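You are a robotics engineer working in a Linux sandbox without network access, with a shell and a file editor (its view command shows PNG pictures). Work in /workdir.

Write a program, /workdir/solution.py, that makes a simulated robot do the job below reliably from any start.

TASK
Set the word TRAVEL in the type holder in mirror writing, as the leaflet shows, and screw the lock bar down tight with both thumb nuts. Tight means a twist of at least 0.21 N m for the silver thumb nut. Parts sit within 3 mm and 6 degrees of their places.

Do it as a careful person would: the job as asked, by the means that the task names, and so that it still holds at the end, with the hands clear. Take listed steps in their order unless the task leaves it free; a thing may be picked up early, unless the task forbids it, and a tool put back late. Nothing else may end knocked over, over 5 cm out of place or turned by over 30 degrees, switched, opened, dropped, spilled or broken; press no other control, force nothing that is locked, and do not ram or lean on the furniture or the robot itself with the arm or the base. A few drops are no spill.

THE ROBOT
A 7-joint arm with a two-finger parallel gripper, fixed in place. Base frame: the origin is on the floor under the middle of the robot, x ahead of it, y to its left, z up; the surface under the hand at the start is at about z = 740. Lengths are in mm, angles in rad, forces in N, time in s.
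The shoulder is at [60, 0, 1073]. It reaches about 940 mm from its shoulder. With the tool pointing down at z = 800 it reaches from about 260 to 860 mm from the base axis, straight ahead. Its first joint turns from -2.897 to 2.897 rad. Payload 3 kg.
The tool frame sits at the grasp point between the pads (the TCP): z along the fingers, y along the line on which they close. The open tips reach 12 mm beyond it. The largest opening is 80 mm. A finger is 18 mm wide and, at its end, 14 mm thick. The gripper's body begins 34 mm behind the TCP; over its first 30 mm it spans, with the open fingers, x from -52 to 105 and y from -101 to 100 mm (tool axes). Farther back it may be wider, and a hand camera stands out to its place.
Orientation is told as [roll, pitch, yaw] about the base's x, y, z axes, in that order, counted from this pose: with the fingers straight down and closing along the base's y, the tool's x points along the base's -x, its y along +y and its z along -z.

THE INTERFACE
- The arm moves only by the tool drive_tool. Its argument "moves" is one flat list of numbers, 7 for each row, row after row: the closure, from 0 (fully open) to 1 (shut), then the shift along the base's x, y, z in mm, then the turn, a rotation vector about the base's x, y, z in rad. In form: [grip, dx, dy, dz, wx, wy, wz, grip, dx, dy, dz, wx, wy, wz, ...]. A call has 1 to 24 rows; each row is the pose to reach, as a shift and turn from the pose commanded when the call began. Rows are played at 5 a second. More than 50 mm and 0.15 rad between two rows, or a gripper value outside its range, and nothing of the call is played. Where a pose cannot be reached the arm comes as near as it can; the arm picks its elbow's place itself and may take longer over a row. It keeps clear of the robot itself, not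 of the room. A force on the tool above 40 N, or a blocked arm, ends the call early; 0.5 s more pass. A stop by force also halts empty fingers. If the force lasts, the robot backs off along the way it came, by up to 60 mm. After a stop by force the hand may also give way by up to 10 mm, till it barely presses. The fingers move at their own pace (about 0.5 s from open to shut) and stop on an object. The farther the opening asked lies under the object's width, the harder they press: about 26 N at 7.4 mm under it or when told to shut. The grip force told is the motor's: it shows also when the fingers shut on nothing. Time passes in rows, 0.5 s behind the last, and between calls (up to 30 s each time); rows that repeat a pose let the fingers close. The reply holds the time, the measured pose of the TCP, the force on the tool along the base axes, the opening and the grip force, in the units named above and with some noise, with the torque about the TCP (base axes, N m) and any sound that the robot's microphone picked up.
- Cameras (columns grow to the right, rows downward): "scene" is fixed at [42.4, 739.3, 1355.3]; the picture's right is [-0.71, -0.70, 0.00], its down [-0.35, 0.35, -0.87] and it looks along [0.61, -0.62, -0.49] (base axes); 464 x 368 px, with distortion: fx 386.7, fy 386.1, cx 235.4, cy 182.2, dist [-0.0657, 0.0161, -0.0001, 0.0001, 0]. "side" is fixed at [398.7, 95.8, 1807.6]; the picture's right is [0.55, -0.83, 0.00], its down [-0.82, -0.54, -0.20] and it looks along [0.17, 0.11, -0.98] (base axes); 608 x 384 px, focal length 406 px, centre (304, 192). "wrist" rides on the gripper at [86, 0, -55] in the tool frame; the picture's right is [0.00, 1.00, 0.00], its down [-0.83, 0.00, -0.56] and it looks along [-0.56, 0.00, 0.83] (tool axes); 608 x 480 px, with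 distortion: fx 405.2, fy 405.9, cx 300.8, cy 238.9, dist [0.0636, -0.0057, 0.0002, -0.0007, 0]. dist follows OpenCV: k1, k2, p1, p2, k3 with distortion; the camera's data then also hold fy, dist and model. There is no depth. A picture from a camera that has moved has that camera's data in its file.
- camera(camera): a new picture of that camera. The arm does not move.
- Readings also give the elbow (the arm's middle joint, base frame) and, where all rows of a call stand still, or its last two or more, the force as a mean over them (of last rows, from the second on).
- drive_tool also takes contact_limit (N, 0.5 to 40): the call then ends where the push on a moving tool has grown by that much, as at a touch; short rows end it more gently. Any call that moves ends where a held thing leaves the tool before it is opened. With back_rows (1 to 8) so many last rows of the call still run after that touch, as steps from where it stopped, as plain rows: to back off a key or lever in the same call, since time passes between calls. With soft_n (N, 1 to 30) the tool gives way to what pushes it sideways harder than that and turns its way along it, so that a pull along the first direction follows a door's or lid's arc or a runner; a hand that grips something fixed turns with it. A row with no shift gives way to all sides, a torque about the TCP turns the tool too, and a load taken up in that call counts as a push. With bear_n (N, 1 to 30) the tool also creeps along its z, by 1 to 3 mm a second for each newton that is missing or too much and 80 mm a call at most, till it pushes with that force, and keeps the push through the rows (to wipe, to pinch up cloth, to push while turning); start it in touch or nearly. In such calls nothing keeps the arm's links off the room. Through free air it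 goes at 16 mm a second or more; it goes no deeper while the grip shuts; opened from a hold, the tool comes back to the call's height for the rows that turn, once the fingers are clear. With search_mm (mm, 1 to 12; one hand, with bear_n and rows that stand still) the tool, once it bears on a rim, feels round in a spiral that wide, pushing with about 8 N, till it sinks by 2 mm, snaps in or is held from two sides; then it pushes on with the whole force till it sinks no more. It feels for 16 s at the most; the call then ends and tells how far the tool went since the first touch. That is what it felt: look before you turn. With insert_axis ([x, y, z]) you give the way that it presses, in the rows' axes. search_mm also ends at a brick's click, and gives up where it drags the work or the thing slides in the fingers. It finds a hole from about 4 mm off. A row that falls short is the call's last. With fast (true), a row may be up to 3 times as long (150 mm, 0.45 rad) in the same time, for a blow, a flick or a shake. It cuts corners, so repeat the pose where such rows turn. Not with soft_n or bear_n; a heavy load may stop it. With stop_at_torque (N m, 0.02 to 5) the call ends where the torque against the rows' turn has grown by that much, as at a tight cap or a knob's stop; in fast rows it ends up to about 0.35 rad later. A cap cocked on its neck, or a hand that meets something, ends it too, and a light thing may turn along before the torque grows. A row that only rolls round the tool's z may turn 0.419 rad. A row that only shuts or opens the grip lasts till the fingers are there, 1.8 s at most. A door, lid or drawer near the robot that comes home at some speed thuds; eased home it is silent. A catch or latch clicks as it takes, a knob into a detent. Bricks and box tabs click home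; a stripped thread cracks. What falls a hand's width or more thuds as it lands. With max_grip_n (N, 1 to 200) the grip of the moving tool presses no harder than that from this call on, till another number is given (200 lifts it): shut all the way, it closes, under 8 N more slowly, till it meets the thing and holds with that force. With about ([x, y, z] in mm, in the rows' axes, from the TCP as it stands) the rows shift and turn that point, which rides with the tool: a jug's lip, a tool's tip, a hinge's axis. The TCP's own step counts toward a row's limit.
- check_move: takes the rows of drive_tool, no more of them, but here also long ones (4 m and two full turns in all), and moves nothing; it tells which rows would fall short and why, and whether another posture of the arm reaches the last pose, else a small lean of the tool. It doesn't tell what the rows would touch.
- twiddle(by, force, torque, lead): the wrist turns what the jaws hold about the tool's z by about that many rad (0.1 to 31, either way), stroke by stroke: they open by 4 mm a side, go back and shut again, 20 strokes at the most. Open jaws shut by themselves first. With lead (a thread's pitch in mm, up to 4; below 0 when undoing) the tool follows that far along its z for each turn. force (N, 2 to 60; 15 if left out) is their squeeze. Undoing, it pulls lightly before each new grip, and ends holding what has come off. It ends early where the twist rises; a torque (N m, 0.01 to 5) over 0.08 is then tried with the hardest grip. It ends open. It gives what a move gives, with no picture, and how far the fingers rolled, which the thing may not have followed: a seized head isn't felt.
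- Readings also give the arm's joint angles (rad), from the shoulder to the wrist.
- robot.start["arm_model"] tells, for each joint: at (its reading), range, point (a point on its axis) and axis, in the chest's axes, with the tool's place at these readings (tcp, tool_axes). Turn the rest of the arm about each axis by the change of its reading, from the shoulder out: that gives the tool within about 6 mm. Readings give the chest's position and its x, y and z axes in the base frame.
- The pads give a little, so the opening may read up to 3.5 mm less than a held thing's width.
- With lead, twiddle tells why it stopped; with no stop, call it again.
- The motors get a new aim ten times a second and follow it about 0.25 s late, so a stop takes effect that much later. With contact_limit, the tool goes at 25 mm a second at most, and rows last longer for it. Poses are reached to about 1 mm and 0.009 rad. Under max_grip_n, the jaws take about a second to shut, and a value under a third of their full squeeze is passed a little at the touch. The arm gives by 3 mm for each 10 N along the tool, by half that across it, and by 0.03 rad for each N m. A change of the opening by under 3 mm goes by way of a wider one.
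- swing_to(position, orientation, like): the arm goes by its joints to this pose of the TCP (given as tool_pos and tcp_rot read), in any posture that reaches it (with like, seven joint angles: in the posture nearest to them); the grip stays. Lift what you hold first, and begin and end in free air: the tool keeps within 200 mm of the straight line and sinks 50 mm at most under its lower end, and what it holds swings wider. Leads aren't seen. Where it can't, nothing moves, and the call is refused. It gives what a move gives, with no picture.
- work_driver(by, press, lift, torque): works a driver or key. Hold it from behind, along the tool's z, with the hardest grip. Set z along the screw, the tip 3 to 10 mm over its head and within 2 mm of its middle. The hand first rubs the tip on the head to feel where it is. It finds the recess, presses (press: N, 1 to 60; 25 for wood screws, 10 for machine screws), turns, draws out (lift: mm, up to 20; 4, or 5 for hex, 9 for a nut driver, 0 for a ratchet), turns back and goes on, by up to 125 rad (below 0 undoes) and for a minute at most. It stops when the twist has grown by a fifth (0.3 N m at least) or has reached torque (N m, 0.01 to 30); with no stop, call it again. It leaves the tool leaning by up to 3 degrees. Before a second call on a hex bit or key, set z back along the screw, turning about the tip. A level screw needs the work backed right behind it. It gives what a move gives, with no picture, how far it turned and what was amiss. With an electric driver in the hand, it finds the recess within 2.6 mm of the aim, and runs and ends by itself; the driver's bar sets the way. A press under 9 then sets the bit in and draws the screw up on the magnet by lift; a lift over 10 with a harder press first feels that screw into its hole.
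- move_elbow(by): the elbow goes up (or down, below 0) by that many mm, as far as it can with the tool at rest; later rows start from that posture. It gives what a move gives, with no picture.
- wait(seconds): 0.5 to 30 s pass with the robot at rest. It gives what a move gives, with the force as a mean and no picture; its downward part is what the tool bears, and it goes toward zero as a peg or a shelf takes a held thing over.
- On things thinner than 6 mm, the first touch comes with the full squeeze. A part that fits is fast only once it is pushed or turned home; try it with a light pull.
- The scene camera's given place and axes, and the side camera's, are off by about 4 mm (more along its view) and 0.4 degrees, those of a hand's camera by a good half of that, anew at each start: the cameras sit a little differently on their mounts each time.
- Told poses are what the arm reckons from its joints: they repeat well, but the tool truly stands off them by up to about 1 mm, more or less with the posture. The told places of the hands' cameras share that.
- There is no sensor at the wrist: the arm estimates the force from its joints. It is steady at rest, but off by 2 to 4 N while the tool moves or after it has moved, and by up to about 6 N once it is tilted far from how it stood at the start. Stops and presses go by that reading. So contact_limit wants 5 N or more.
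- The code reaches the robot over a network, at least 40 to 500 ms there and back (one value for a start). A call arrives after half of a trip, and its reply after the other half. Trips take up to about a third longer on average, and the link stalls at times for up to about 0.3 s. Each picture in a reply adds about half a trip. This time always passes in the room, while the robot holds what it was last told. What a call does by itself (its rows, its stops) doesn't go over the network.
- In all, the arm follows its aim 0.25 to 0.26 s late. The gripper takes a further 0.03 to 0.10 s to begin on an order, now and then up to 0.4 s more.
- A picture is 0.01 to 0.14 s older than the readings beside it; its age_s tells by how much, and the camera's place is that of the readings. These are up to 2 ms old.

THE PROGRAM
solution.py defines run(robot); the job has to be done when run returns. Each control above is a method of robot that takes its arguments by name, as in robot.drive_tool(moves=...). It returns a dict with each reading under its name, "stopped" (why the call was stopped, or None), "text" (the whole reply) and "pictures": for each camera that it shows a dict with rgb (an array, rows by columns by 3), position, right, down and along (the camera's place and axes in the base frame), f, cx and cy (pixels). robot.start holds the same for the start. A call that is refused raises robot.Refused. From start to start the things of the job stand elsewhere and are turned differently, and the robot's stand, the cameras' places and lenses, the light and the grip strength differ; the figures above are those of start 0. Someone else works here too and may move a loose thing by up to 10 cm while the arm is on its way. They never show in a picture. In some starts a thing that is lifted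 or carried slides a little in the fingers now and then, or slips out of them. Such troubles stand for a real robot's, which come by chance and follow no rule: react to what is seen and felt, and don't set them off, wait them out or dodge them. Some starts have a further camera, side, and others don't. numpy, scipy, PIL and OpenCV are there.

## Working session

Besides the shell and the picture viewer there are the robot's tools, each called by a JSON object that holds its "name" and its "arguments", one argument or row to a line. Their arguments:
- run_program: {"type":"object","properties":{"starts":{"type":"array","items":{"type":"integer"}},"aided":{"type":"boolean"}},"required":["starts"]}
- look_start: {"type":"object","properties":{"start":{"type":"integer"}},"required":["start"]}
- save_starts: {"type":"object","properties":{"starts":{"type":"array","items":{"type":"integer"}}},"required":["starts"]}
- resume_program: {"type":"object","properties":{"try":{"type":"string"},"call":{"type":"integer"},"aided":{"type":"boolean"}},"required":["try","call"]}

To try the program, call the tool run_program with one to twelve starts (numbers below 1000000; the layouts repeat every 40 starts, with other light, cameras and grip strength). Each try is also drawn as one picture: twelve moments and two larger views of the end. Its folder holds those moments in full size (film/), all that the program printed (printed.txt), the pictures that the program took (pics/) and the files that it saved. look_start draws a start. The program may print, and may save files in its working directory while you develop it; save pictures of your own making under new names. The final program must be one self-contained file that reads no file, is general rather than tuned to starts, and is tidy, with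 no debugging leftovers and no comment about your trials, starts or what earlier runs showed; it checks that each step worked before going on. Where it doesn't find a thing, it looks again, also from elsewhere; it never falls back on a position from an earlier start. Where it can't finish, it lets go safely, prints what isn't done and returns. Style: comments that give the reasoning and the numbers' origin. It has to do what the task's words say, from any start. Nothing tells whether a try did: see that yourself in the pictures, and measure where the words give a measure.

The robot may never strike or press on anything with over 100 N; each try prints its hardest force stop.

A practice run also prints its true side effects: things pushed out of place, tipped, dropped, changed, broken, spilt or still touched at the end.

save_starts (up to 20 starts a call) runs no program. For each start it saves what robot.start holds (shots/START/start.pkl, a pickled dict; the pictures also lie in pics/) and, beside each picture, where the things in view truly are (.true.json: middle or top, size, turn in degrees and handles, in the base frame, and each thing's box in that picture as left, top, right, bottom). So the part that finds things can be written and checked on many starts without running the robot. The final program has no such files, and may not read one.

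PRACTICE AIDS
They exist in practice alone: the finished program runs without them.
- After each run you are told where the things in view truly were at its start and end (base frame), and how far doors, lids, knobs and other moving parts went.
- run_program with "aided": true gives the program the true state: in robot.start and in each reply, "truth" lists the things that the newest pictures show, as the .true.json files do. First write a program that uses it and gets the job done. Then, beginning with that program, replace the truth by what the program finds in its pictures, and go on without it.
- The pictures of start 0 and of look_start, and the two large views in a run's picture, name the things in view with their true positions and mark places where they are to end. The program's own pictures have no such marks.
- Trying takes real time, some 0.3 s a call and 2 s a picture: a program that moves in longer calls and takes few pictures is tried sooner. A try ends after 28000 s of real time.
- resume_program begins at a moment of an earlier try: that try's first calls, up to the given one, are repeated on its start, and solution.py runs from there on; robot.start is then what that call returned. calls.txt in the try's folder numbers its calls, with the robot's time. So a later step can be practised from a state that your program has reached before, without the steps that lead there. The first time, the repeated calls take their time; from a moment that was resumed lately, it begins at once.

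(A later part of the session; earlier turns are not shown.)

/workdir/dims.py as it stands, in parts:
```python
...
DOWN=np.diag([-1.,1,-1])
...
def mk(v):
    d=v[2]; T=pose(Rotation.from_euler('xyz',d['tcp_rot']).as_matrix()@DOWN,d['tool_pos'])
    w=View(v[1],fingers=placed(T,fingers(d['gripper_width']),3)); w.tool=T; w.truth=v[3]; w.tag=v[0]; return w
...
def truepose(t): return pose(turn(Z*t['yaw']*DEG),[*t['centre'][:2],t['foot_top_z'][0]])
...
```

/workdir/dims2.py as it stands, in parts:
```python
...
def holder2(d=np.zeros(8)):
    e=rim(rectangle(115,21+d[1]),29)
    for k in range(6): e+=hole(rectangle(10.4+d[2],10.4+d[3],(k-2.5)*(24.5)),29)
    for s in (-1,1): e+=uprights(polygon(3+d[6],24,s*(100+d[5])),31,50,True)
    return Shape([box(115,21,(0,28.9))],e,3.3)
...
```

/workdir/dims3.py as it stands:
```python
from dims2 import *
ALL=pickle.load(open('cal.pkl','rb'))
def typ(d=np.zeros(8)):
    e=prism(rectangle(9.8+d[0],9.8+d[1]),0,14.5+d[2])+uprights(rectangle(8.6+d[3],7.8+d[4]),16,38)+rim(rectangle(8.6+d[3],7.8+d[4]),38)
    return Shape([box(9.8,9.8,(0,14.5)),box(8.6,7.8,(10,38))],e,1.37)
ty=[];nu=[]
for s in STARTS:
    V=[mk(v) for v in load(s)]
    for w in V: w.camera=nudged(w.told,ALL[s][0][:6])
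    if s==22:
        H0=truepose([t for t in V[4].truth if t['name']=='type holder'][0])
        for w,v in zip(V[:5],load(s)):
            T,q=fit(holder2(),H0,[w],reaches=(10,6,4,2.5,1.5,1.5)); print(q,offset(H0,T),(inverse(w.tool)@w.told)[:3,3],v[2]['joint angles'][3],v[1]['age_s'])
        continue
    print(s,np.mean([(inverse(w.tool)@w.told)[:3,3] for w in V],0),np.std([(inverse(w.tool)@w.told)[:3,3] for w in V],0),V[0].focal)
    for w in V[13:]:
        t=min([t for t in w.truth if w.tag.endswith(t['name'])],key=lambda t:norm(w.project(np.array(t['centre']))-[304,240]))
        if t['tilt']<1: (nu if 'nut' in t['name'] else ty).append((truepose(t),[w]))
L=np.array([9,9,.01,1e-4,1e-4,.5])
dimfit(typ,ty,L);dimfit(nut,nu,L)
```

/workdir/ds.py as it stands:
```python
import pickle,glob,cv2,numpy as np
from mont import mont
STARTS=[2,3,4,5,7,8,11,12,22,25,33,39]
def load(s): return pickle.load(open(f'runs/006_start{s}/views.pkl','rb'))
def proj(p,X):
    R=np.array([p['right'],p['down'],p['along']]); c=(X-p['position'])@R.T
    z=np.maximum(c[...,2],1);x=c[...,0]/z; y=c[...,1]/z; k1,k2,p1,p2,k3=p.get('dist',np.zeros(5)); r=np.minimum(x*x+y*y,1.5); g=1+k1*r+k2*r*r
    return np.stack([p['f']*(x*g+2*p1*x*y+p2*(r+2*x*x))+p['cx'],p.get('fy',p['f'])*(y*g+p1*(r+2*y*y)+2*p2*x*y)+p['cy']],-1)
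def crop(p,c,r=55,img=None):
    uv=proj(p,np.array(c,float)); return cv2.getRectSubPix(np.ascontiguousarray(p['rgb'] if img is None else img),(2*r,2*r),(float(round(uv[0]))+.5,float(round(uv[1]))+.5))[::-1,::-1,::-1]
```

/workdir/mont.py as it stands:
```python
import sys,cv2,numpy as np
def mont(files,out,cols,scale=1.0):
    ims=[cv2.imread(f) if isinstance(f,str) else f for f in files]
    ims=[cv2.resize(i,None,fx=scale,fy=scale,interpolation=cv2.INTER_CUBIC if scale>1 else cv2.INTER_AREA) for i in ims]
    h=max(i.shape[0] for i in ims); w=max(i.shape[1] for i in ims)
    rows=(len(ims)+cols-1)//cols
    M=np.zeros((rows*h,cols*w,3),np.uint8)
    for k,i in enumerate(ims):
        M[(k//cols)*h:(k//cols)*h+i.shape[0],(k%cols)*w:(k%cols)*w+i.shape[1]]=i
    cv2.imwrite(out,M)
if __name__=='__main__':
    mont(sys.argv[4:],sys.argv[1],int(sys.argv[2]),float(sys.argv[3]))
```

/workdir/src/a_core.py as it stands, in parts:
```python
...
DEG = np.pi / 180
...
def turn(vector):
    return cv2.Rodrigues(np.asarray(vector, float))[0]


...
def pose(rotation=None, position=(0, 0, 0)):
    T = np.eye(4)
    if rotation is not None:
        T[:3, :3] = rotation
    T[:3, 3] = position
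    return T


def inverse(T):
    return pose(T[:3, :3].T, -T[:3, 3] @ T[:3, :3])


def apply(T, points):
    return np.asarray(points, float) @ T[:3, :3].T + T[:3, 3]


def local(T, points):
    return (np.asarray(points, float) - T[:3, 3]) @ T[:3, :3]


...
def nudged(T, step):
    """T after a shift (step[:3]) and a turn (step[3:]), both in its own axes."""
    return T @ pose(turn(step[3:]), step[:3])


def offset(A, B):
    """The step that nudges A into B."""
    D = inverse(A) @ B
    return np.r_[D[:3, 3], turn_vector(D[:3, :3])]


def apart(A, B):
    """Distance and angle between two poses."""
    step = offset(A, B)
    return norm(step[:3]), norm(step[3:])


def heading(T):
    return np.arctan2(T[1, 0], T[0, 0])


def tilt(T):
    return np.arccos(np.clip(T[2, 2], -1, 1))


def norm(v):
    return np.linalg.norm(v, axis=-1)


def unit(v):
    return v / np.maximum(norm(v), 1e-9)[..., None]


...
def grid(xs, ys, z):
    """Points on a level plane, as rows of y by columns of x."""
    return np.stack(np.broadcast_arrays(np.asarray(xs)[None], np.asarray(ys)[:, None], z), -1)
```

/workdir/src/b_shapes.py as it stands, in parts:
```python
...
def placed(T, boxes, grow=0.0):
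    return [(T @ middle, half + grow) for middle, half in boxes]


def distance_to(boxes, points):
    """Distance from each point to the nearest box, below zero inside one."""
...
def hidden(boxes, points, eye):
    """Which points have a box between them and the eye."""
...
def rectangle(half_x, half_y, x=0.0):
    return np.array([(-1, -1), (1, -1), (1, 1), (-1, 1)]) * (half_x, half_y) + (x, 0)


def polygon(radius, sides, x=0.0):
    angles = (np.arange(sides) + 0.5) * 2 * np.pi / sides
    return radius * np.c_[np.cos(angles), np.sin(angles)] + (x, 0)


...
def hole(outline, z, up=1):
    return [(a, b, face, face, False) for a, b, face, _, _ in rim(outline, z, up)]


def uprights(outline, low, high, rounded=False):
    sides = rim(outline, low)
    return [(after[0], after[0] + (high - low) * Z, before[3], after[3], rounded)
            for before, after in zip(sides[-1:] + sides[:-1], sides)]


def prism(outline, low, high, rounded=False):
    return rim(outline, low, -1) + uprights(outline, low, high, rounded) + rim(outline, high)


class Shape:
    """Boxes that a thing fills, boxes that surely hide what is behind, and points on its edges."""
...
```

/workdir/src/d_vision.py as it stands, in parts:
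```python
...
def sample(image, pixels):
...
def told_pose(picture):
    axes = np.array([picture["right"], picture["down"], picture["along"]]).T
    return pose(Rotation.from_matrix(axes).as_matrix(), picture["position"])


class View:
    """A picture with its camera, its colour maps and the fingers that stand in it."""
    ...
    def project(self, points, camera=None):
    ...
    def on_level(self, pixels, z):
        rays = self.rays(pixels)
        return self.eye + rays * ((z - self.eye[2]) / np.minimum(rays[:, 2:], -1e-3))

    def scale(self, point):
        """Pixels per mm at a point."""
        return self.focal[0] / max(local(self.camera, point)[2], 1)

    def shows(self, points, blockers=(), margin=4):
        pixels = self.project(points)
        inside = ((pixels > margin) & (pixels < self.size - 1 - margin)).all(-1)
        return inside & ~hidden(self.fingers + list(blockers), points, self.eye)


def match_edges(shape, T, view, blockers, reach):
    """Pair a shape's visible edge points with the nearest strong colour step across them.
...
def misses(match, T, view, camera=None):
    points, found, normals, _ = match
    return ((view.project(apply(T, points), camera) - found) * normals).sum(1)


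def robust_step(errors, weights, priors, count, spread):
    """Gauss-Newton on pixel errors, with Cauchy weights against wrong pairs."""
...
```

```bash
cd /workdir; cat > dims4.py <<'E'
from dims2 import *
ALL={}
for s in STARTS:
    V=[mk(v) for v in load(s)]; S0=holder2()
    H0=truepose([t for t in V[4].truth if t['name']=='type holder'][0]); CM=[]
    for i,w in enumerate(V[:13]):
        w.T,q=max([fit(S0,nudged(H0,np.r_[dx,dy,0,0,0,0]),[w],reaches=(8,6,4,2.5,1.5,1.5)) for dx,dy in ((0,0),(3,0),(-3,0),(0,4),(0,-4))],key=lambda r:r[1]); m=match_edges(S0,w.T,w,(),1.5)
        m=m[:3]+(m[3]/(1+(misses(m,w.T,w)/.7)**2),)
        if q>.85 and len(m[0])>200: CM.append((i,w,m))
    for sel in (range(13),range(5)):
        C=[c[1] for c in CM if c[0] in sel]; M=[c[2] for c in CM if c[0] in sel]; n=12+6*len(C)
        def err(y): return np.concatenate([misses(m,nudged(H0,y[6:12]),w,nudged(w.told,y[:6]+y[12+6*k:18+6*k])) for k,(m,w) in enumerate(zip(M,C))])
        sig=np.r_[3,3,6,[.006]*3,10,10,10,.002,.002,.1,([.3]*3+[.002]*3)*len(C)]
        x=robust_step(err,np.concatenate([m[3] for m in M]),lambda st:st/sig,n,1e3)
        print(s,len(C),'cam',x[:3].round(1),(x[3:6]*1e3).round(1),'H',x[6:9].round(1),(x[9:12]*1e3).round(1),'o',(x[12:].reshape(-1,6).std(0)*[1,1,1,1e3,1e3,1e3]).round(2),np.median(abs(err(x))).round(2))
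        ALL.setdefault(s,(x,nudged(H0,x[6:12])))
pickle.dump(ALL,open('cal.pkl','wb'))
E
python3 dims4.py; sed -i 's/if s==22:/if 0:/; /print(s,np.mean/d' dims3.py; python3 dims3.py
```

```text
2 7 cam [ 0.3 -0.4 -0.6] [-2.6 -0.5 -3.6] H [-0.  -0.7  0.3] [ 0.3 -0.1 -1.3] o [0.1  0.05 0.09 0.31 0.22 0.37] 0.13
2 5 cam [ 0.2 -0.5 -0.5] [-3.   0.1 -4.7] H [-0.  -0.7  0.2] [-0.2 -0.1  0.2] o [0.1  0.04 0.09 0.29 0.27 0.38] 0.12
3 7 cam [-1.7 -1.6 -8.1] [2.3 0.5 3.4] H [-0.6 -0.4  0.4] [ 0.8 -0.6 -1.6] o [0.05 0.05 0.08 0.3  0.35 0.55] 0.16
3 5 cam [-1.7 -1.7 -7.9] [1.8 0.9 2.5] H [-0.6 -0.3  0.3] [ 0.1 -0.5 -0.6] o [0.06 0.05 0.07 0.15 0.34 0.37] 0.15
4 7 cam [ 0.7 -0.7 -3.1] [ 3.2  0.8 -0.3] H [ 0.8 -0.3  0.6] [ 2.2 -0.6 -1. ] o [0.06 0.08 0.14 0.34 0.19 0.37] 0.26
4 5 cam [ 0.6 -0.9 -2.9] [ 2.7  1.5 -1.2] H [ 0.8 -0.3  0.5] [ 1.2 -0.5  0.2] o [0.03 0.08 0.16 0.4  0.18 0.32] 0.25
5 7 cam [-0.8  2.9 -2. ] [-3.7 -1.6  1.4] H [ 0.5  0.3 -0.2] [-0.1 -1.   1. ] o [0.06 0.09 0.14 0.72 0.85 0.97] 0.14
5 5 cam [-1.1  2.7 -1.8] [-4.1 -0.2 -1.3] H [ 0.5  0.4 -0.4] [-0.3 -1.1  4.2] o [0.07 0.07 0.11 0.61 0.6  1.29] 0.14
7 7 cam [-0.7 -0.9 -0.4] [ 2.7  1.3 -2.3] H [0.1 0.7 0.5] [ 0.3 -0.  -1.2] o [0.08 0.04 0.06 0.37 0.37 0.34] 0.11
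7 5 cam [-0.7 -1.  -0.3] [ 2.7  1.5 -2.6] H [0.1 0.7 0.5] [ 0.1  0.  -0.7] o [0.08 0.04 0.07 0.4  0.38 0.39] 0.11
8 7 cam [-2.  -2.1 -1.1] [-5.1 -0.8  1.7] H [-0.2  0.3 -0.5] [-1.5 -0.3  0.7] o [0.1  0.06 0.1  0.41 0.53 0.48] 0.11
8 5 cam [-2.3 -2.2 -1.1] [-5.2  0.6  0. ] H [-0.2  0.3 -0.5] [-1.5 -0.1  3. ] o [0.11 0.07 0.09 0.46 0.58 0.41] 0.13
11 7 cam [ 1.2 -0.2  3.7] [-0.  -0.1  4.2] H [ 0.4 -0.5  0.5] [ 0.4 -0.7 -0.1] o [0.06 0.09 0.07 0.48 0.37 0.21] 0.14
11 5 cam [ 1.  -0.3  3.8] [-0.1  0.9  2.5] H [ 0.3 -0.5  0.5] [ 0.1 -0.5  2.1] o [0.04 0.09 0.05 0.51 0.24 0.31] 0.14
12 7 cam [ 1.5  0.  -4.1] [-0.2 -1.  -1.4] H [ 0.5  0.1 -0. ] [0.8 0.3 1.4] o [0.09 0.06 0.15 0.46 1.   0.57] 0.18
12 5 cam [ 1.5 -0.2 -3.9] [-0.8 -1.7 -0.7] H [ 0.4  0.1 -0.2] [0.3 0.5 0.7] o [0.04 0.06 0.16 0.46 0.37 0.4 ] 0.16
22 7 cam [2.9 4.5 1.7] [-1.1 -3.9 -1.1] H [-0.8 -0.4  0.5] [ 1.5  0.1 -0.4] o [0.04 0.07 0.13 0.44 0.17 0.33] 0.25
22 5 cam [2.7 4.3 1.8] [-1.6 -2.8 -2.6] H [-0.8 -0.4  0.3] [0.8 0.2 1.6] o [0.02 0.05 0.12 0.34 0.28 0.37] 0.24
25 7 cam [0.2 0.1 1.6] [-4.   6.4  1.6] H [0.7 0.2 0.3] [ 0.6 -0.9 -0.5] o [0.07 0.06 0.07 0.37 0.4  0.38] 0.13
25 5 cam [0.  0.  1.6] [-4.3  6.7  1.2] H [0.6 0.2 0.2] [ 0.4 -0.7 -0. ] o [0.04 0.06 0.06 0.29 0.35 0.36] 0.13
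33 7 cam [-0.4  1.3 -3.5] [-0.2  1.   0.7] H [-0.3 -1.2  0.9] [ 2.6 -0.5 -0.5] o [0.08 0.09 0.15 0.37 0.36 0.32] 0.25
33 5 cam [-0.5  1.1 -3.3] [-0.4  1.4  0.2] H [-0.4 -1.1  0.6] [ 1.7 -0.2  0.2] o [0.06 0.06 0.16 0.14 0.22 0.44] 0.24
39 7 cam [ 0.2  1.7 -1.7] [-4.7 -3.5  0.7] H [-1.9  0.2  0.1] [-0.3 -1.3  1.9] o [0.05 0.04 0.08 0.56 0.35 0.58] 0.1
39 5 cam [ 0.2  1.7 -1.7] [-5.1 -3.2  0.3] H [-1.9  0.2  0. ] [-0.5 -1.1  2.3] o [0.06 0.04 0.09 0.4  0.39 0.61] 0.11
typ [-0.041 -0.13   0.653  0.057  0.061  0.     0.     0.   ] [0.533 0.617 0.828 0.917]
nut [-0.031  1.637  0.016  1.441  0.     0.     0.     0.   ] [0.747 0.818 0.888 0.923]
```

```bash
cd /workdir
cat > dims5.py <<'E'
from dims2 import *
ALL=pickle.load(open('cal.pkl','rb'))
S=Shape([box(9.8,9.8,(0,15.2)),box(8.7,7.85,(10,38))],prism(rectangle(9.75,9.7),0,15.15)+uprights(rectangle(8.65,7.85),16,38)+rim(rectangle(8.65,7.85),38),1.4)
G={};F=[];LF=[]
for s in STARTS:
    V=[mk(v) for v in load(s)]
    for w in V: w.camera=nudged(w.told,ALL[s][0][:6])
    M0=inverse(V[0].tool)@V[0].told; M=nudged(M0,np.mean([offset(M0,inverse(w.tool)@w.told) for w in V],0))
    st=pickle.load(open(f'shots/{s}/start.pkl','rb')); Ms=inverse(pose(Rotation.from_euler('xyz',st['tcp_rot']).as_matrix()@DOWN,st['tool_pos']))@told_pose(st['pictures']['wrist'])
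    if s<8: print(offset(M,Ms)*[1,1,1,1e3,1e3,1e3])
    g=grid(np.arange(30,70,.1),np.arange(-25,20,.1),9)[...,[2,0,1]]
    F.append([np.mean([sample(w.rgb,w.project(apply(w.told@inverse(Ms),g*[1,k,1]))) for w in V],0) for k in (1,-1)])
    for w in V[5:]:
        for t in w.truth:
            if 'letter' in t['name'] and t['tilt']<1:
                T=truepose(t); top=apply(T,[0,0,38])
                if w.scale(top)>1.7 and w.shows(apply(T,S.skin),margin=10).all() and unit(w.eye-top)[2]>.7:
                    T,q=fit(S,T,[w],slack=LEVEL)
                    if q>.75:
                        im=sample(w.grey,w.project(apply(T,grid(np.arange(-7.4,7.5,.15)-.025,-(np.arange(-6.3,6.4,.15)),38))))
                        lo,hi=np.percentile(im,[30,97]); G.setdefault(t['name'][13],[]).append((im-lo)/(hi-lo))
    lf=[t for w in V for t in w.truth if 'leaflet' in t['name']]
    if lf and len(LF)<6:
        T=truepose(lf[0])@pose(turn(X*63*DEG),[0,-96.5,0]); w=V[11]
        LF.append(np.clip(sample(w.rgb,w.project(apply(T,grid(np.arange(-240,240,.6),np.arange(130,-20,-.6),0))))*1.2,0,255).astype('u1')[...,::-1].copy())
        cv2.rectangle(LF[-1],(50,0),(750,217),(0,0,255))
pickle.dump({k:np.median(v,0) for k,v in G.items()},open('glyphs.pkl','wb')); print({k:len(v) for k,v in G.items()})
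o=[]
for f in np.mean(F,0):
    im=np.clip(f*2,0,255).astype('u1')[...,::-1].copy()
    for a in range(0,400,50):
        for b in range(0,450,50): cv2.circle(im,(a,b),2 if (a,b)==(100,250) else 1,(0,0,255),-1)
    o.append(im)
mont([cv2.cvtColor(np.clip(np.median(G[k],0)*255,0,255).astype('u1'),8) for k in 'travelfk'],'v/b.png',4,2)
mont(o+['v/b.png'],'v/b.png',3); mont(LF,'v/a.png',2)
im=cv2.imread('v/b.png'); cv2.imwrite('v/b.png',np.hstack([im[:,:400],im[:,800:1200],im[:,1600:]]))
E
python3 dims5.py
```

```text
[-0.103 -0.167 -0.173 -0.027 -0.636  0.063]
[-0.157  0.332 -0.079  0.207 -0.204 -0.316]
[-0.424  0.369  0.079 -0.335  0.528  0.12 ]
[-0.26   0.041  0.276  0.091  0.084  0.975]
[ 0.109  0.418  0.272  0.803 -0.136 -0.185]
{'a': 8, 'f': 6, 't': 21, 'e': 16, 'r': 19, 'k': 16, 'v': 7, 'l': 4}
```

View /workdir/v/a.png

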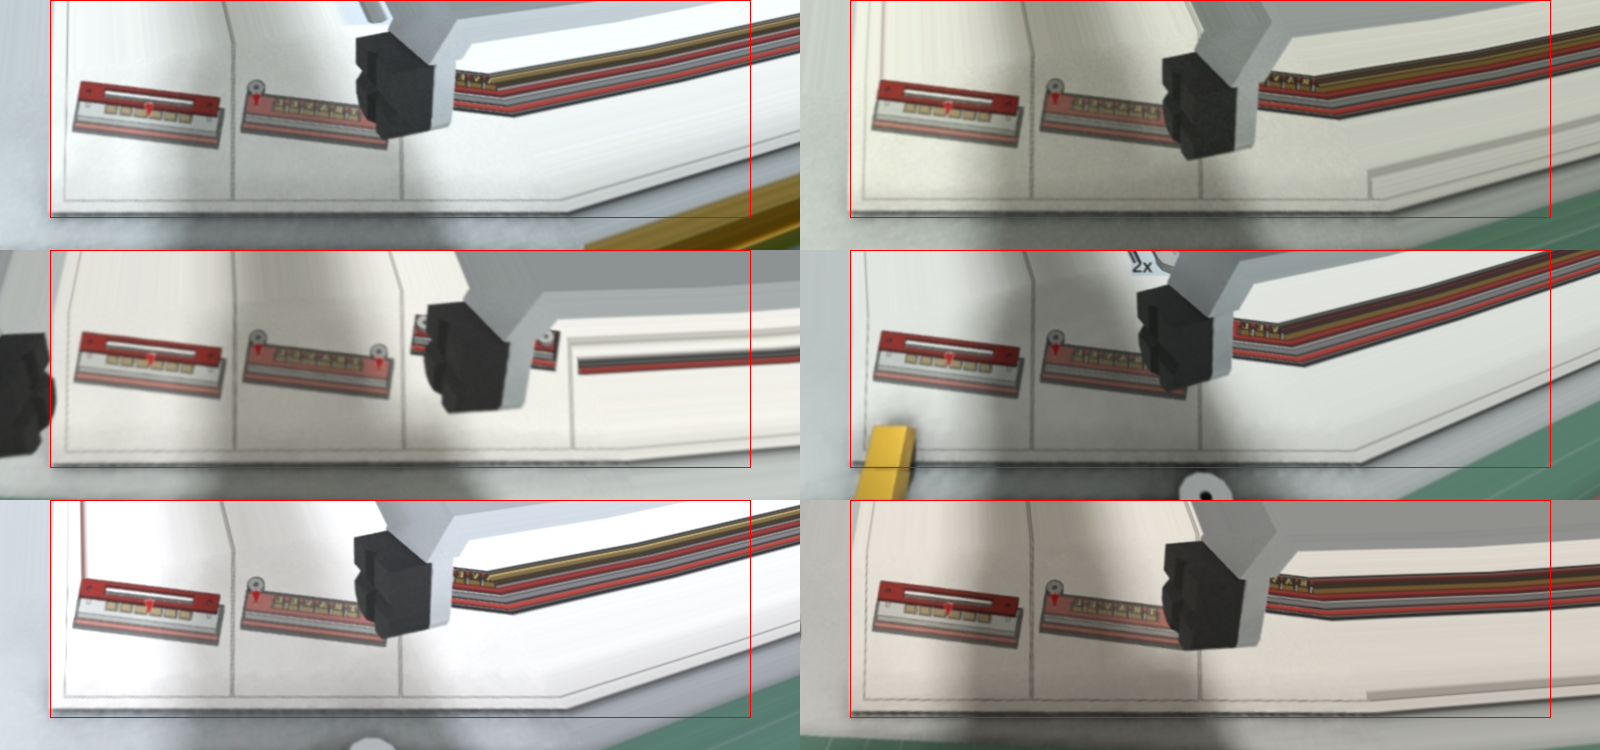

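View /workdir/v/b.png

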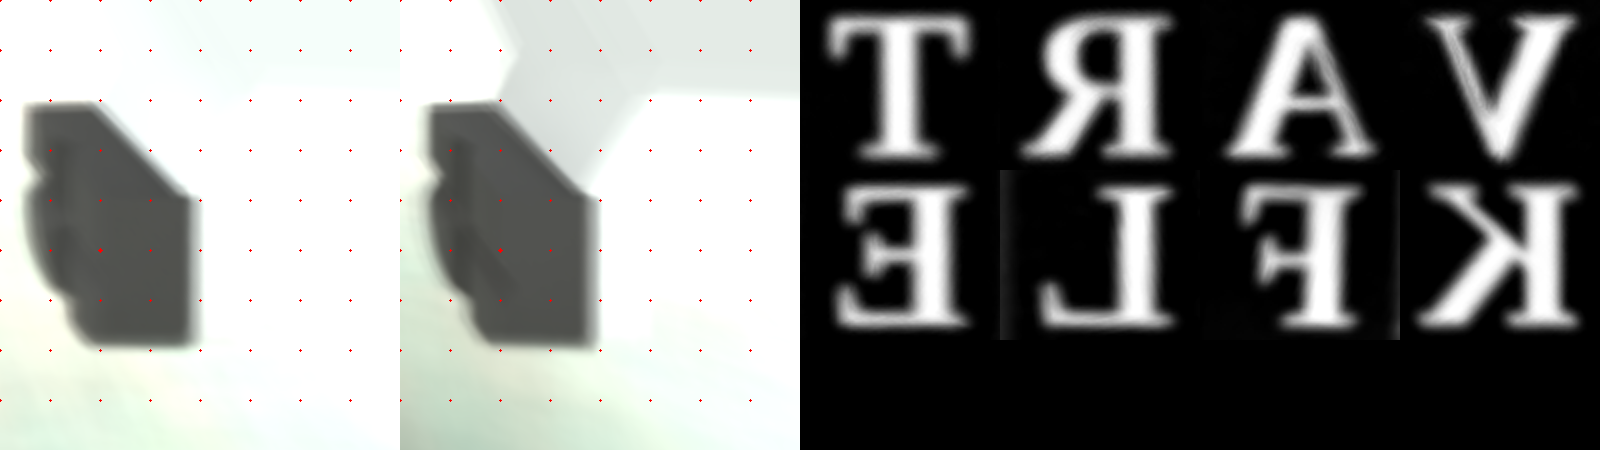

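```bash
cd /workdir; python3 - <<'E' > glyph_art.txt
import pickle,cv2,numpy as np
G=pickle.load(open('glyphs.pkl','rb'))
xs=(np.arange(21)-10)*.6; ys=(np.arange(19)-9)*.6
mx,my=np.meshgrid(((xs+7.425)/.15).astype('f4'),((ys+6.3)/.15).astype('f4'))
for blk in ('trav','elfk'):
    A=[cv2.remap(cv2.blur(G[k].astype('f4'),(3,3)),mx,my,1) for k in blk]
    for r in range(19): print('|'.join(''.join(' .+#'[int(np.clip(round(v*3.15),0,3))] for v in a[r]) for a in A)+'|')
E
cat glyph_art.txt
cat > src/c_parts.py <<E


# ---------------------------------------------------------------- the things, as measured in close pictures

WORD = "TRAVEL"  # the leaflet sets it in this order, from the right pocket to the left one
BENCH_Z = 740.0  # from the task; the true height is taken from the holder once that is seen
BOARD_THICKNESS = 10.0
BOARD_HALF = np.array([340.0, 140.0])
POCKET_PITCH, POCKET_FLOOR, HOLDER_TOP = 24.5, 14.0, 29.2
STUD_X, STUD_TOP = 100.0, 52.0
FOOT_TOP, TYPE_HEIGHT = 15.2, 38.0
BAR_THICKNESS, NUT_HEIGHT = 6.0, 14.0

HOLDER = Shape(
    [box(120, 35, (0, POCKET_FLOOR)), box(115, 21, (0, HOLDER_TOP))]
    + [box((x - 3, x + 3), 3, (0, STUD_TOP)) for x in (-STUD_X, STUD_X)],
    rim(rectangle(115, 21), HOLDER_TOP)
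    + [e for k in range(6) for e in hole(rectangle(10.4, 10.4, (k - 2.5) * POCKET_PITCH), HOLDER_TOP)]
    + [e for x in (-STUD_X, STUD_X) for e in uprights(polygon(3, 24, x), 31, 50, True)],
    spacing=3.0, opaque=[box(115, 21, (0, HOLDER_TOP))])
TYPE = Shape(
    [box(9.75, 9.75, (0, FOOT_TOP)), box(8.65, 7.85, (FOOT_TOP, TYPE_HEIGHT))],
    prism(rectangle(9.75, 9.75), 0, FOOT_TOP) + uprights(rectangle(8.65, 7.85), 17, TYPE_HEIGHT)
    + rim(rectangle(8.65, 7.85), TYPE_HEIGHT),
    spacing=1.4)
BAR = Shape(
    [box(115, (8.55 * s, 17 * s), (0, BAR_THICKNESS)) for s in (-1, 1)]
    + [box((73.4 * s, 115 * s), 8.55, (0, BAR_THICKNESS)) for s in (-1, 1)],
    prism(rectangle(115, 17), 0, BAR_THICKNESS) + hole(rectangle(73.4, 8.55), BAR_THICKNESS)
    + [e for x in (-STUD_X, STUD_X) for e in hole(polygon(3.3, 24, x), BAR_THICKNESS)],
    spacing=2.5, opaque=[box(115, 17, (0, BAR_THICKNESS))])
# Six slabs from flat to flat make up the twelve-sided head; the boss is below it.
NUT = Shape(
    [b for k in range(6) for b in placed(pose(turn(30 * DEG * k * Z)), [box(13.52, 3.62, (4, NUT_HEIGHT))])]
    + [box(5.5, 5.5, (0, 4))],
    prism(polygon(14, 12), 4, NUT_HEIGHT, True) + hole(polygon(3.15, 16), NUT_HEIGHT)
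    + rim(polygon(7.5, 24), 0, -1) + uprights(polygon(7.5, 24), 0, 4, True) + hole(polygon(3.15, 16), 0, -1),
    spacing=1.4)

# The A3 sheet leans back at 63 degrees. Its frame has x along its foot and y up the sheet.
LEAFLET_LEAN = pose(turn(63 * DEG * X))
LEAFLET_HALF, LEAFLET_LENGTH, LEAFLET_COLUMN = 210.0, 297.0, 101.0

# The letters as they show on the types' faces, 0.6 mm to a character. F and K are spares.
GLYPH_NAMES, GLYPH_STEP = "TRAVELFK", 0.6
GLYPH_ART = """
$(cat glyph_art.txt)
"""
GLYPH_CELLS = np.array([[[" .+#".index(c) for c in cell] for cell in line.split("|")[:4]]
                        for line in GLYPH_ART.strip("\n").split("\n")], np.float32)
GLYPHS = {name: np.pad(np.split(GLYPH_CELLS, 2)[k // 4][:, k % 4], 1) for k, name in enumerate(GLYPH_NAMES)}

DOWN = np.diag([-1.0, 1.0, -1.0])  # the tool's axes at roll = pitch = yaw = 0


def fingers(opening):
    """The fingers in the tool's frame: the pad, the slanting part and the root of each."""
    steps = [(9, 0, 14, (-6, 12)), (9.5, 0.5, 19, (-14, -6)), (10, 6, 26, (-34, -14))]
    return [box(half, (side * (opening / 2 + inner), side * (opening / 2 + outer)), zs)
            for side in (-1, 1) for half, inner, outer, zs in steps]
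E
cat > src/e_find.py <<'E'


# ---------------------------------------------------------------- finding things

def find_board(views, z):
    """The green board's pose from a top view of its level, or None."""
    step = 4.0
    xs, ys = np.arange(-300, 1200, step), np.arange(-1100, 1100, step)
    points = grid(xs, ys, z)
    green = np.zeros(points.shape[:2], bool)
    for view in views:
        # The board's redness is about -0.35; bench and walls stay above -0.15 in any light.
        green |= view.shows(points) & (sample(view.redness, view.project(points)) < -0.19)
    mask = cv2.morphologyEx(green.astype(np.uint8), cv2.MORPH_CLOSE, np.ones((3, 3)))
    mask = cv2.morphologyEx(mask, cv2.MORPH_OPEN, np.ones((5, 5)))
    for contour in cv2.findContours(mask, cv2.RETR_EXTERNAL, cv2.CHAIN_APPROX_SIMPLE)[0]:
        (column, row), size, angle = cv2.minAreaRect(contour)
        if abs(np.sort(size)[::-1] * step - 2 * BOARD_HALF).max() < 60:
            middle = np.array([xs[0] + column * step, ys[0] + row * step, z])
            axes = turn((angle + 90 * (size[0] < size[1])) * DEG * Z)
            return pose(axes if axes[:, 1] @ middle > 0 else axes @ turn(np.pi * Z), middle)
    return None


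def find_holder(view, near, span):
    """The holder within span of a pose, found by its row of dark pockets, or None."""
    x, y = np.meshgrid(np.arange(-90.0, 91), np.arange(-19.0, 20))
    pockets = (abs(x % POCKET_PITCH - POCKET_PITCH / 2) < 10.4) & (abs(x) < 3 * POCKET_PITCH) & (abs(y) < 10.4)
    template = cv2.GaussianBlur(1 - pockets.astype(np.float32), (0, 0), 1)
    patch = grid(np.arange(-90 - span, 91 + span), np.arange(-19 - span, 20 + span), HOLDER_TOP)
    found = []
    for angle in np.arange(-6, 7, 1.5) * DEG:
        frame = near @ pose(turn(angle * Z))
        top = np.log(sample(view.grey, view.project(apply(frame, patch))) + 10)
        _, score, _, (column, row) = cv2.minMaxLoc(cv2.matchTemplate(top, template, cv2.TM_CCOEFF_NORMED))
        found.append((score, frame @ pose(None, (column - span, row - span, 0))))
    T, agreement = fit(HOLDER, max(found, key=lambda f: f[0])[1], [view], reaches=(6, 4, 4, 2.5, 1.5, 1.5))
    if agreement < 0.8:
        return None
    # The red stripe marks the front.
    front, back = sample(view.redness, view.project(apply(T, grid(range(-60, 61, 10), (-29, 29), POCKET_FLOOR))))
    return T @ pose(turn(np.pi * Z)) if back.mean() > front.mean() + 0.3 else T


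def calibrate(views, holders):
    """The hand camera's error on its mount, and the holder's pose, from views from several sides.

    Only the right correction puts the holder in the same place in all of them. Each view
    gets a little play of its own for the arm's error in that posture.
    """
    matches = [match_edges(HOLDER, T, view, (), 1.5) for view, T in zip(views, holders)]
    weights = np.concatenate([match[3] / (1 + (misses(match, T, view) / 0.7) ** 2)
                              for match, view, T in zip(matches, views, holders)])
    level = pose(turn(heading(holders[0]) * Z), holders[0][:3, 3])
    slack = np.r_[3, 3, 6, [0.006] * 3, 20, 20, 20, 0.002, 0.002, 0.1, ([0.3] * 3 + [0.002] * 3) * len(views)]

    def errors(step):
        holder = nudged(level, step[6:12])
        return np.concatenate([misses(match, holder, view, nudged(view.told, step[:6] + own))
                               for match, view, own in zip(matches, views, step[12:].reshape(-1, 6))])

    step = robust_step(errors, weights, lambda step: step / slack, len(slack), np.inf)
    return nudged(np.eye(4), step[:6]), nudged(level, step[6:12] * (1, 1, 1, 0, 0, 1))


def find_leaflet(views, board):
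    """The leaflet's frame, or None: first the line of its foot, then the rules between its panels."""
    ridges = []
    for view in views:
        around = cv2.morphologyEx(view.grey, cv2.MORPH_CLOSE, np.ones((9, 9)))
        ridges.append(np.minimum(1 - view.grey / np.maximum(around, 1), 0.2).astype(np.float32))

    def darkness(points):
        seen = np.array([view.shows(points) for view in views])
        values = np.array([sample(ridge, view.project(points)) for view, ridge in zip(views, ridges)])
        return (values * seen).sum(0) / np.maximum(seen.sum(0), 1)

    frames = [board @ pose(turn(angle * Z), (0, y, -BOARD_THICKNESS)) @ LEAFLET_LEAN
              for y in np.arange(150, 215, 1.5) for angle in np.arange(-6, 6.1, 0.4) * DEG]
    foot = grid(range(-280, 281, 10), (2, 11), 0).reshape(-1, 3)  # the sheet's edge and the lowest rule
    frame = frames[darkness(np.array([apply(T, foot) for T in frames])).mean(1).argmax()]
    xs = np.arange(-450.0, 451)
    rules = np.median(darkness(apply(frame, grid(xs, range(14, 42, 3), 0))), 0)
    rules = np.lib.stride_tricks.sliding_window_view(np.pad(rules, 2), 5).max(1)
    edge = darkness(apply(frame, grid(xs, (1, 2, 3), 0))).max(0)
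    shifts = np.arange(-240, 241)
    ruled = np.array([np.interp(s + LEAFLET_COLUMN * np.arange(-2, 3), xs, rules).mean() for s in shifts])
    edged = np.array([edge[abs(xs - s) < LEAFLET_HALF].mean() for s in shifts])
    best = (ruled + edged).argmax()
    return frame @ pose(None, (shifts[best], 0, 0)) if min(ruled[best], edged[best]) > 0.05 else None


def silhouette(view, boxes, grow=0.0):
    mask = np.zeros(view.grey.shape, np.uint8)
    corners = np.array(list(itertools.product((-1, 1), repeat=3)))
    for middle, half in boxes:
        # Long boxes are drawn in pieces, since their ends may lie behind the camera.
        pieces = int(np.ceil(half[0] / 20))
        for x in (2 * np.arange(pieces) + 1 - pieces) * half[0] / pieces:
            points = apply(middle, corners * (half / (pieces, 1, 1) + grow) + x * X)
            if local(view.camera, points)[:, 2].min() > 10:
                cv2.fillConvexPoly(mask, cv2.convexHull(view.project(points).round().astype(np.int32)), 1)
    return mask > 0


def type_facets():
    """Patches of a type's surface: middles, normals times areas, and 1 for brass or below 0 for the face."""
    middles, areas, signs = [], [], []
    for (middle, half), inner in zip(TYPE.boxes, (1, -1)):
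        for axis, side in itertools.product(range(3), (-1, 1)):
            if (axis, side) != (2, inner):
                for spot in itertools.product((-0.75, 0, 0.75), repeat=2):
                    middles.append(apply(middle, np.insert(np.array(spot, float), axis, side) * half))
                    areas.append(np.eye(3)[axis] * side * half.prod() / half[axis])
                    signs.append(-0.4 if (axis, side) == (2, 1) else 1.0)
    return np.array(middles), np.array(areas), np.array(signs)


FACETS, FACET_AREAS, FACET_SIGNS = type_facets()


def brass_cover(poses, views, maps):
    """For each pose of a type, how much brass it explains (maps run from -1 to 1), and the most it could."""
    axes, origins = poses[:, :3, :3], poses[:, :3, 3]
    points = np.einsum("nij,kj->nki", axes, FACETS) + origins[:, None]
    cover, most = 0.0, 0.0
    for view, image in zip(views, maps):
        sight = unit(np.einsum("nji,nj->ni", axes, view.eye - origins) - TYPE.middle)
        shown = np.maximum(sight @ FACET_AREAS.T, 0) * FACET_SIGNS
        cover += (shown * sample(image, view.project(points))).sum(1)
        most += abs(shown).sum(1)
    return cover, most


def about_middle(shape, T, rotation):
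    """T turned about the shape's middle, in its own axes."""
    return T @ pose(rotation, shape.middle - rotation @ shape.middle)


def guess_type(views, maps, spot, levels):
    """Likely poses of a type near a spot, from hill climbing on the brass that they explain."""
    random = np.random.default_rng(0)

    def build(axes, middles):
        poses = np.tile(np.eye(4), (len(axes), 1, 1))
        poses[:, :3, :3], poses[:, :3, 3] = axes, middles - axes @ TYPE.middle
        return poses

    count, kept, tries = 3000, 40, 16
    lean = random.choice(np.array([0, 0, 0, 30, 60, 93, 93, 93, 93, 120, 180]) * DEG, count)
    spin = random.integers(0, 2, count) * 90 * DEG
    axes = Rotation.from_euler("ZYZ", np.c_[random.uniform(0, 2 * np.pi, count), lean, spin]).as_matrix()
    heights = random.choice(levels, count) + 19 * abs(np.cos(lean)) + 9 * np.sin(lean)
    middles = np.c_[spot[:2] + random.normal(0, 8, (count, 2)), heights]
    soft = [cv2.GaussianBlur(image, (0, 0), 1.2 * view.scale(spot)) for view, image in zip(views, maps)]
    best = np.argsort(-brass_cover(build(axes, middles), views, soft)[0])
    # Upright poses show less brass than lying ones, so they get places of their own in the field.
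    best = np.r_[best[lean[best] == 0][:kept // 5], best[lean[best] > 0][:kept - kept // 5]]
    axes, middles, upright = axes[best], middles[best], lean[best] == 0
    for spread in (3, 2, 1.5, 1, 0.7):
        steps = random.normal(0, spread, (kept, tries, 6)) * (1, 1, 0.3, 0.03, 0.03, 0.08)
        steps[:, 0] = 0
        steps[upright, :, 2:5] = 0
        new_axes = Rotation.from_rotvec(steps[..., 3:].reshape(-1, 3)).as_matrix() @ axes.repeat(tries, 0)
        new_middles = (middles[:, None] + steps[..., :3]).reshape(-1, 3)
        scores = brass_cover(build(new_axes, new_middles), views, soft)[0].reshape(kept, tries)
        best = np.arange(kept) * tries + scores.argmax(1)
        axes, middles = new_axes[best], new_middles[best]
    chosen = []
    for k in np.argsort(-scores.max(1)):
        rivals = [j for j in chosen if upright[j] == upright[k]]
        if len(rivals) < (2 if upright[k] else 5) and all(
                norm(middles[k] - middles[j]) > 4 or axes[k, :, 2] @ axes[j, :, 2] < 0.95 for j in rivals):
            chosen.append(k)
    return list(build(axes[chosen], middles[chosen]))


def read_letter(T, views, blockers=()):
    """The letter on a type's face and the pose turned so that y points to the letter's top, or (None, T)."""
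    face = apply(T, TYPE_HEIGHT * Z)
    ticks = np.arange(-25, 25.1) * GLYPH_STEP / 2
    corners = apply(T, grid((-6, 6), (-6, 6), TYPE_HEIGHT + 0.5))

    def sharpness(view):
        return view.scale(face) * (unit(view.eye - face) @ T[:3, 2]) * view.shows(corners, blockers).all()

    view = max(views, key=sharpness)
    if sharpness(view) < 0.8:
        return None, T
    patch = sample(view.grey, view.project(apply(T, grid(ticks, -ticks, TYPE_HEIGHT))))
    scores = []
    for name, glyph in GLYPHS.items():
        template = cv2.GaussianBlur(cv2.resize(glyph, None, fx=2, fy=2), (0, 0), 2.2 / sharpness(view))
        scores += [(cv2.matchTemplate(np.rot90(patch, -quarter).copy(), template, cv2.TM_CCOEFF_NORMED).max(),
                    name, quarter) for quarter in range(4)]
    (second, _, _), (best, name, quarter) = sorted(scores)[-2:]
    if best < 0.8 or best - second < 0.04:
        return None, T
    return name, T @ pose(turn(90 * DEG * quarter * Z))


def nut_holes(view, z):
    """Pixels that look like a nut's hole, clearest first: a dark dot with even, bare metal all round."""
    found = []
    shade = np.log(view.grey + 10)
    dots = cv2.morphologyEx(shade, cv2.MORPH_BLACKHAT, np.ones((35, 35)))
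    ring = polygon(1, 20)
    for depth in (0.2, 0.5):
        _, _, stats, centres = cv2.connectedComponentsWithStats((dots > depth).astype(np.uint8))
        for pixel, area in zip(centres[1:], stats[1:, cv2.CC_STAT_AREA]):
            if not 6 < area < 1200:
                continue
            scale = view.scale(view.on_level(pixel, z)[0])
            around = pixel + ring * 5.5 * scale
            metal, redness = sample(shade, around), sample(view.redness, around)
            clearness = np.percentile(metal, 10) - sample(shade, pixel) - 2 * metal.std()
            if (6 < area / scale ** 2 < 70 and clearness > 0.15 and -0.2 < np.median(redness) < 0.2
                    and sample(view.brass, around).mean() < 0.1
                    and all(norm(pixel - other) > 5 for _, other in found)):
                found.append((clearness, pixel))
    return [pixel for _, pixel in sorted(found, key=lambda f: -f[0])]


def guess_nut(view, pixel, levels):
    """Poses of a nut whose hole shows at a pixel: flat, upside down, or leaning any way."""
    poses = []
    leans = [(0, 0)] + [(lean, way) for lean in (22, 47, 90) for way in range(0, 360, 30)]
    for level, (lean, way) in itertools.product(levels, leans):
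        axes = turn(way * DEG * Z) @ turn(lean * DEG * Y)
        mouth = view.on_level(pixel, level + NUT_HEIGHT + 2.5 * (0 < lean < 90))[0]
        if axes[:, 2] @ unit(view.eye - mouth) > 0.2 and (lean == 0 or level == min(levels)):
            T = pose(axes, mouth - NUT_HEIGHT * axes[:, 2])
            poses += [T] + [about_middle(NUT, T, turn(np.pi * X))] * (lean in (0, 90))
    return poses
E
cat > src/f_bench.py <<'E'


# ---------------------------------------------------------------- what stands where

class Part:
    """A loose thing. A type's name is its letter, or None while that has not been read."""

    def __init__(self, shape, T, name=None):
        self.shape, self.T, self.name = shape, T, name

    @property
    def middle(self):
        return apply(self.T, self.shape.middle)

    @property
    def boxes(self):
        return placed(self.T, self.shape.boxes)


class Bench:
    """The model of the bench, kept in step with the pictures."""

    def __init__(self, board):
        self.board = board
        self.holder = None
        self.leaflet = None
        self.parts = []
        self.doubts = []  # spots where something was seen that no model fits yet

    @property
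    def z(self):
        return self.board[2, 3] - BOARD_THICKNESS

    def of(self, shape):
        return [part for part in self.parts if part.shape is shape]

    def floor(self):
        return placed(self.board, [box(2000, 2000, (-200, -BOARD_THICKNESS)), box(*BOARD_HALF, (-200, 0))])

    def sheet(self):
        """The leaflet; while it has not been found, all the room behind the board counts as taken."""
        if self.leaflet is not None:
            return placed(self.leaflet, [box(LEAFLET_HALF + 1, (0, LEAFLET_LENGTH), (-80, 1))])
        behind = self.board @ pose(None, (0, BOARD_HALF[1] + 15, -BOARD_THICKNESS)) @ LEAFLET_LEAN
        return placed(behind, [box(500, (0, LEAFLET_LENGTH), (-80, 0))])

    def things(self, but=None):
        """Boxes of all that stands on bench and board, the bar's two rests included."""
        boxes = placed(self.board, [box((75 * s, 85 * s), (50, 90), (0, 12)) for s in (-1, 1)])
        if self.holder is not None:
            boxes += placed(self.holder, HOLDER.boxes)
        return boxes + [b for part in self.parts if part is not but for b in part.boxes]

    def obstacles(self, but=None):
        unknown = [b for spot in self.doubts for b in placed(pose(None, spot), [box(15, 15, 25)])]
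        return self.things(but) + self.sheet() + unknown

    def blockers(self, spot, but=None, radius=90):
        """What may hide something near a spot from a camera that looks from above."""
        return [(T, half + 0.3) for T, half in self.things(but) if distance_to([(T, half)], spot) < radius]

    def levels(self, spot, radius, but=None):
        """Heights of the level surfaces within a radius of a spot."""
        points = spot + np.c_[np.r_[polygon(radius, 12), [(0, 0)]], np.zeros(13)]
        tops = np.full(len(points), self.z)
        bars = [b for part in self.of(BAR) if part is not but for b in part.boxes]
        for T, half in self.floor() + placed(self.holder, HOLDER.boxes[:2]) + bars:
            over = (abs(local(T, points)[:, :2]) <= half[:2]).all(1)
            tops[over] = np.maximum(tops[over], T[2, 3] + half[2])
        return np.unique(tops.round(1))

    def in_play(self, view, spot):
        """Whether a spot is on or near the board, and not a drawing on the leaflet."""
        near = (abs(local(self.board, spot)[:2]) < BOARD_HALF + 170).all()
        return near and not hidden(self.sheet(), spot + 25 * unit(view.eye - spot), view.eye)

    def showing(self, part, views, share=0.7):
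        """The views that show enough of a part."""
        points, blockers = apply(part.T, part.shape.points[::4]), self.blockers(part.middle, part, 150)
        return [view for view in views if view.scale(part.middle) > 0.9
                and view.shows(points, blockers).mean() > share]

    def brass_map(self, view, but=None):
        """1 on brass that no known type explains, -1 on bare bench, near 0 where one cannot tell."""
        image = 2 * view.brass - 1
        image[silhouette(view, self.things(but) + view.fingers) & (image < -0.2)] = -0.2
        image[silhouette(view, [b for part in self.of(TYPE) if part is not but for b in part.boxes], 1.5)] = 0
        image[[0, -1]] = image[:, [0, -1]] = 0
        return image

    def settle(self, part, T, views, reaches=(6, 4, 2.5, 1.5)):
        """Fit a part from a first guess. If it rests flat, its height is known, which steadies the rest."""
        blockers = self.blockers(apply(T, part.shape.middle), part, 150 if part.shape is BAR else 90)
        slack = np.array([3, 3, 3, 0.1, 0.1, 0.3])
        options = [fit(part.shape, T, views, blockers, slack, reaches=reaches)]
        for start in (T, options[0][0]):
            if tilt(start) < 12 * DEG:
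                levels = self.levels(start[:3, 3], 9, part)
                level = levels[abs(levels - start[2, 3]).argmin()]
                if abs(level - start[2, 3]) < 6:
                    # Moving along the line of sight keeps the part where it shows in the picture.
                    middle = apply(start, part.shape.middle)
                    middle = views[-1].on_level(views[-1].project(middle), level + part.shape.middle[2])[0]
                    flat = pose(turn(heading(start) * Z), middle - part.shape.middle)
                    flat, agreement = fit(part.shape, flat, views, blockers, LEVEL, reaches=reaches)
                    options.append((flat, agreement + 0.06))
        return max(options, key=lambda option: option[1])

    def plausible(self, part, T):
        """Whether the part would stand clear of the bench and of the other loose parts."""
        others = [b for other in self.parts if other is not part and other.shape is not BAR for b in other.boxes]
        points = apply(T, part.shape.skin)
        return (distance_to(self.floor(), points).min() > -3.5
                and (distance_to(others, points) < -2.5).mean() < 0.03)

    def refit(self, part, views, guesses=None):
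        """Fit a part anew and tell whether the views bear it out."""
        results = []
        maps = [self.brass_map(view, part) for view in views] if part.shape is TYPE else None

        def consider(guess):
            T, score = self.settle(part, guess, views)
            name = part.name
            if part.shape is TYPE:
                letter, turned = read_letter(T, views, self.blockers(T[:3, 3], part))
                if letter:
                    name, (T, score) = letter, self.settle(part, turned, views, (3, 2, 1.5))
                cover, most = brass_cover(T[None], views, maps)
                score += 0.25 * bool(letter) + 0.8 * min(float(cover[0] / most[0]) - 0.6, 0.1)
            elif part.shape is NUT:
                score -= 0.5 * (not self.shows_hole(T, views))
            else:
                score -= 0.5 * (not self.shows_red(T, views, part))
            results.append((score - (not self.plausible(part, T)), T, name))

        def best():
            return max(results, key=lambda result: result[0])

        for guess in [part.T] if guesses is None else guesses:
            consider(guess)
            if best()[0] > 1.05:
                break
        # Nearly symmetric twins of the best pose lie beyond the reach of the fit.
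        if part.shape is TYPE and best()[2] is None:
            for twin in (turn(np.pi * X), turn(90 * DEG * Z)):
                consider(about_middle(TYPE, best()[1], twin))
        elif part.shape is NUT:
            consider(best()[1] @ pose(turn(15 * DEG * Z)))
        if best()[0] < 0.6:
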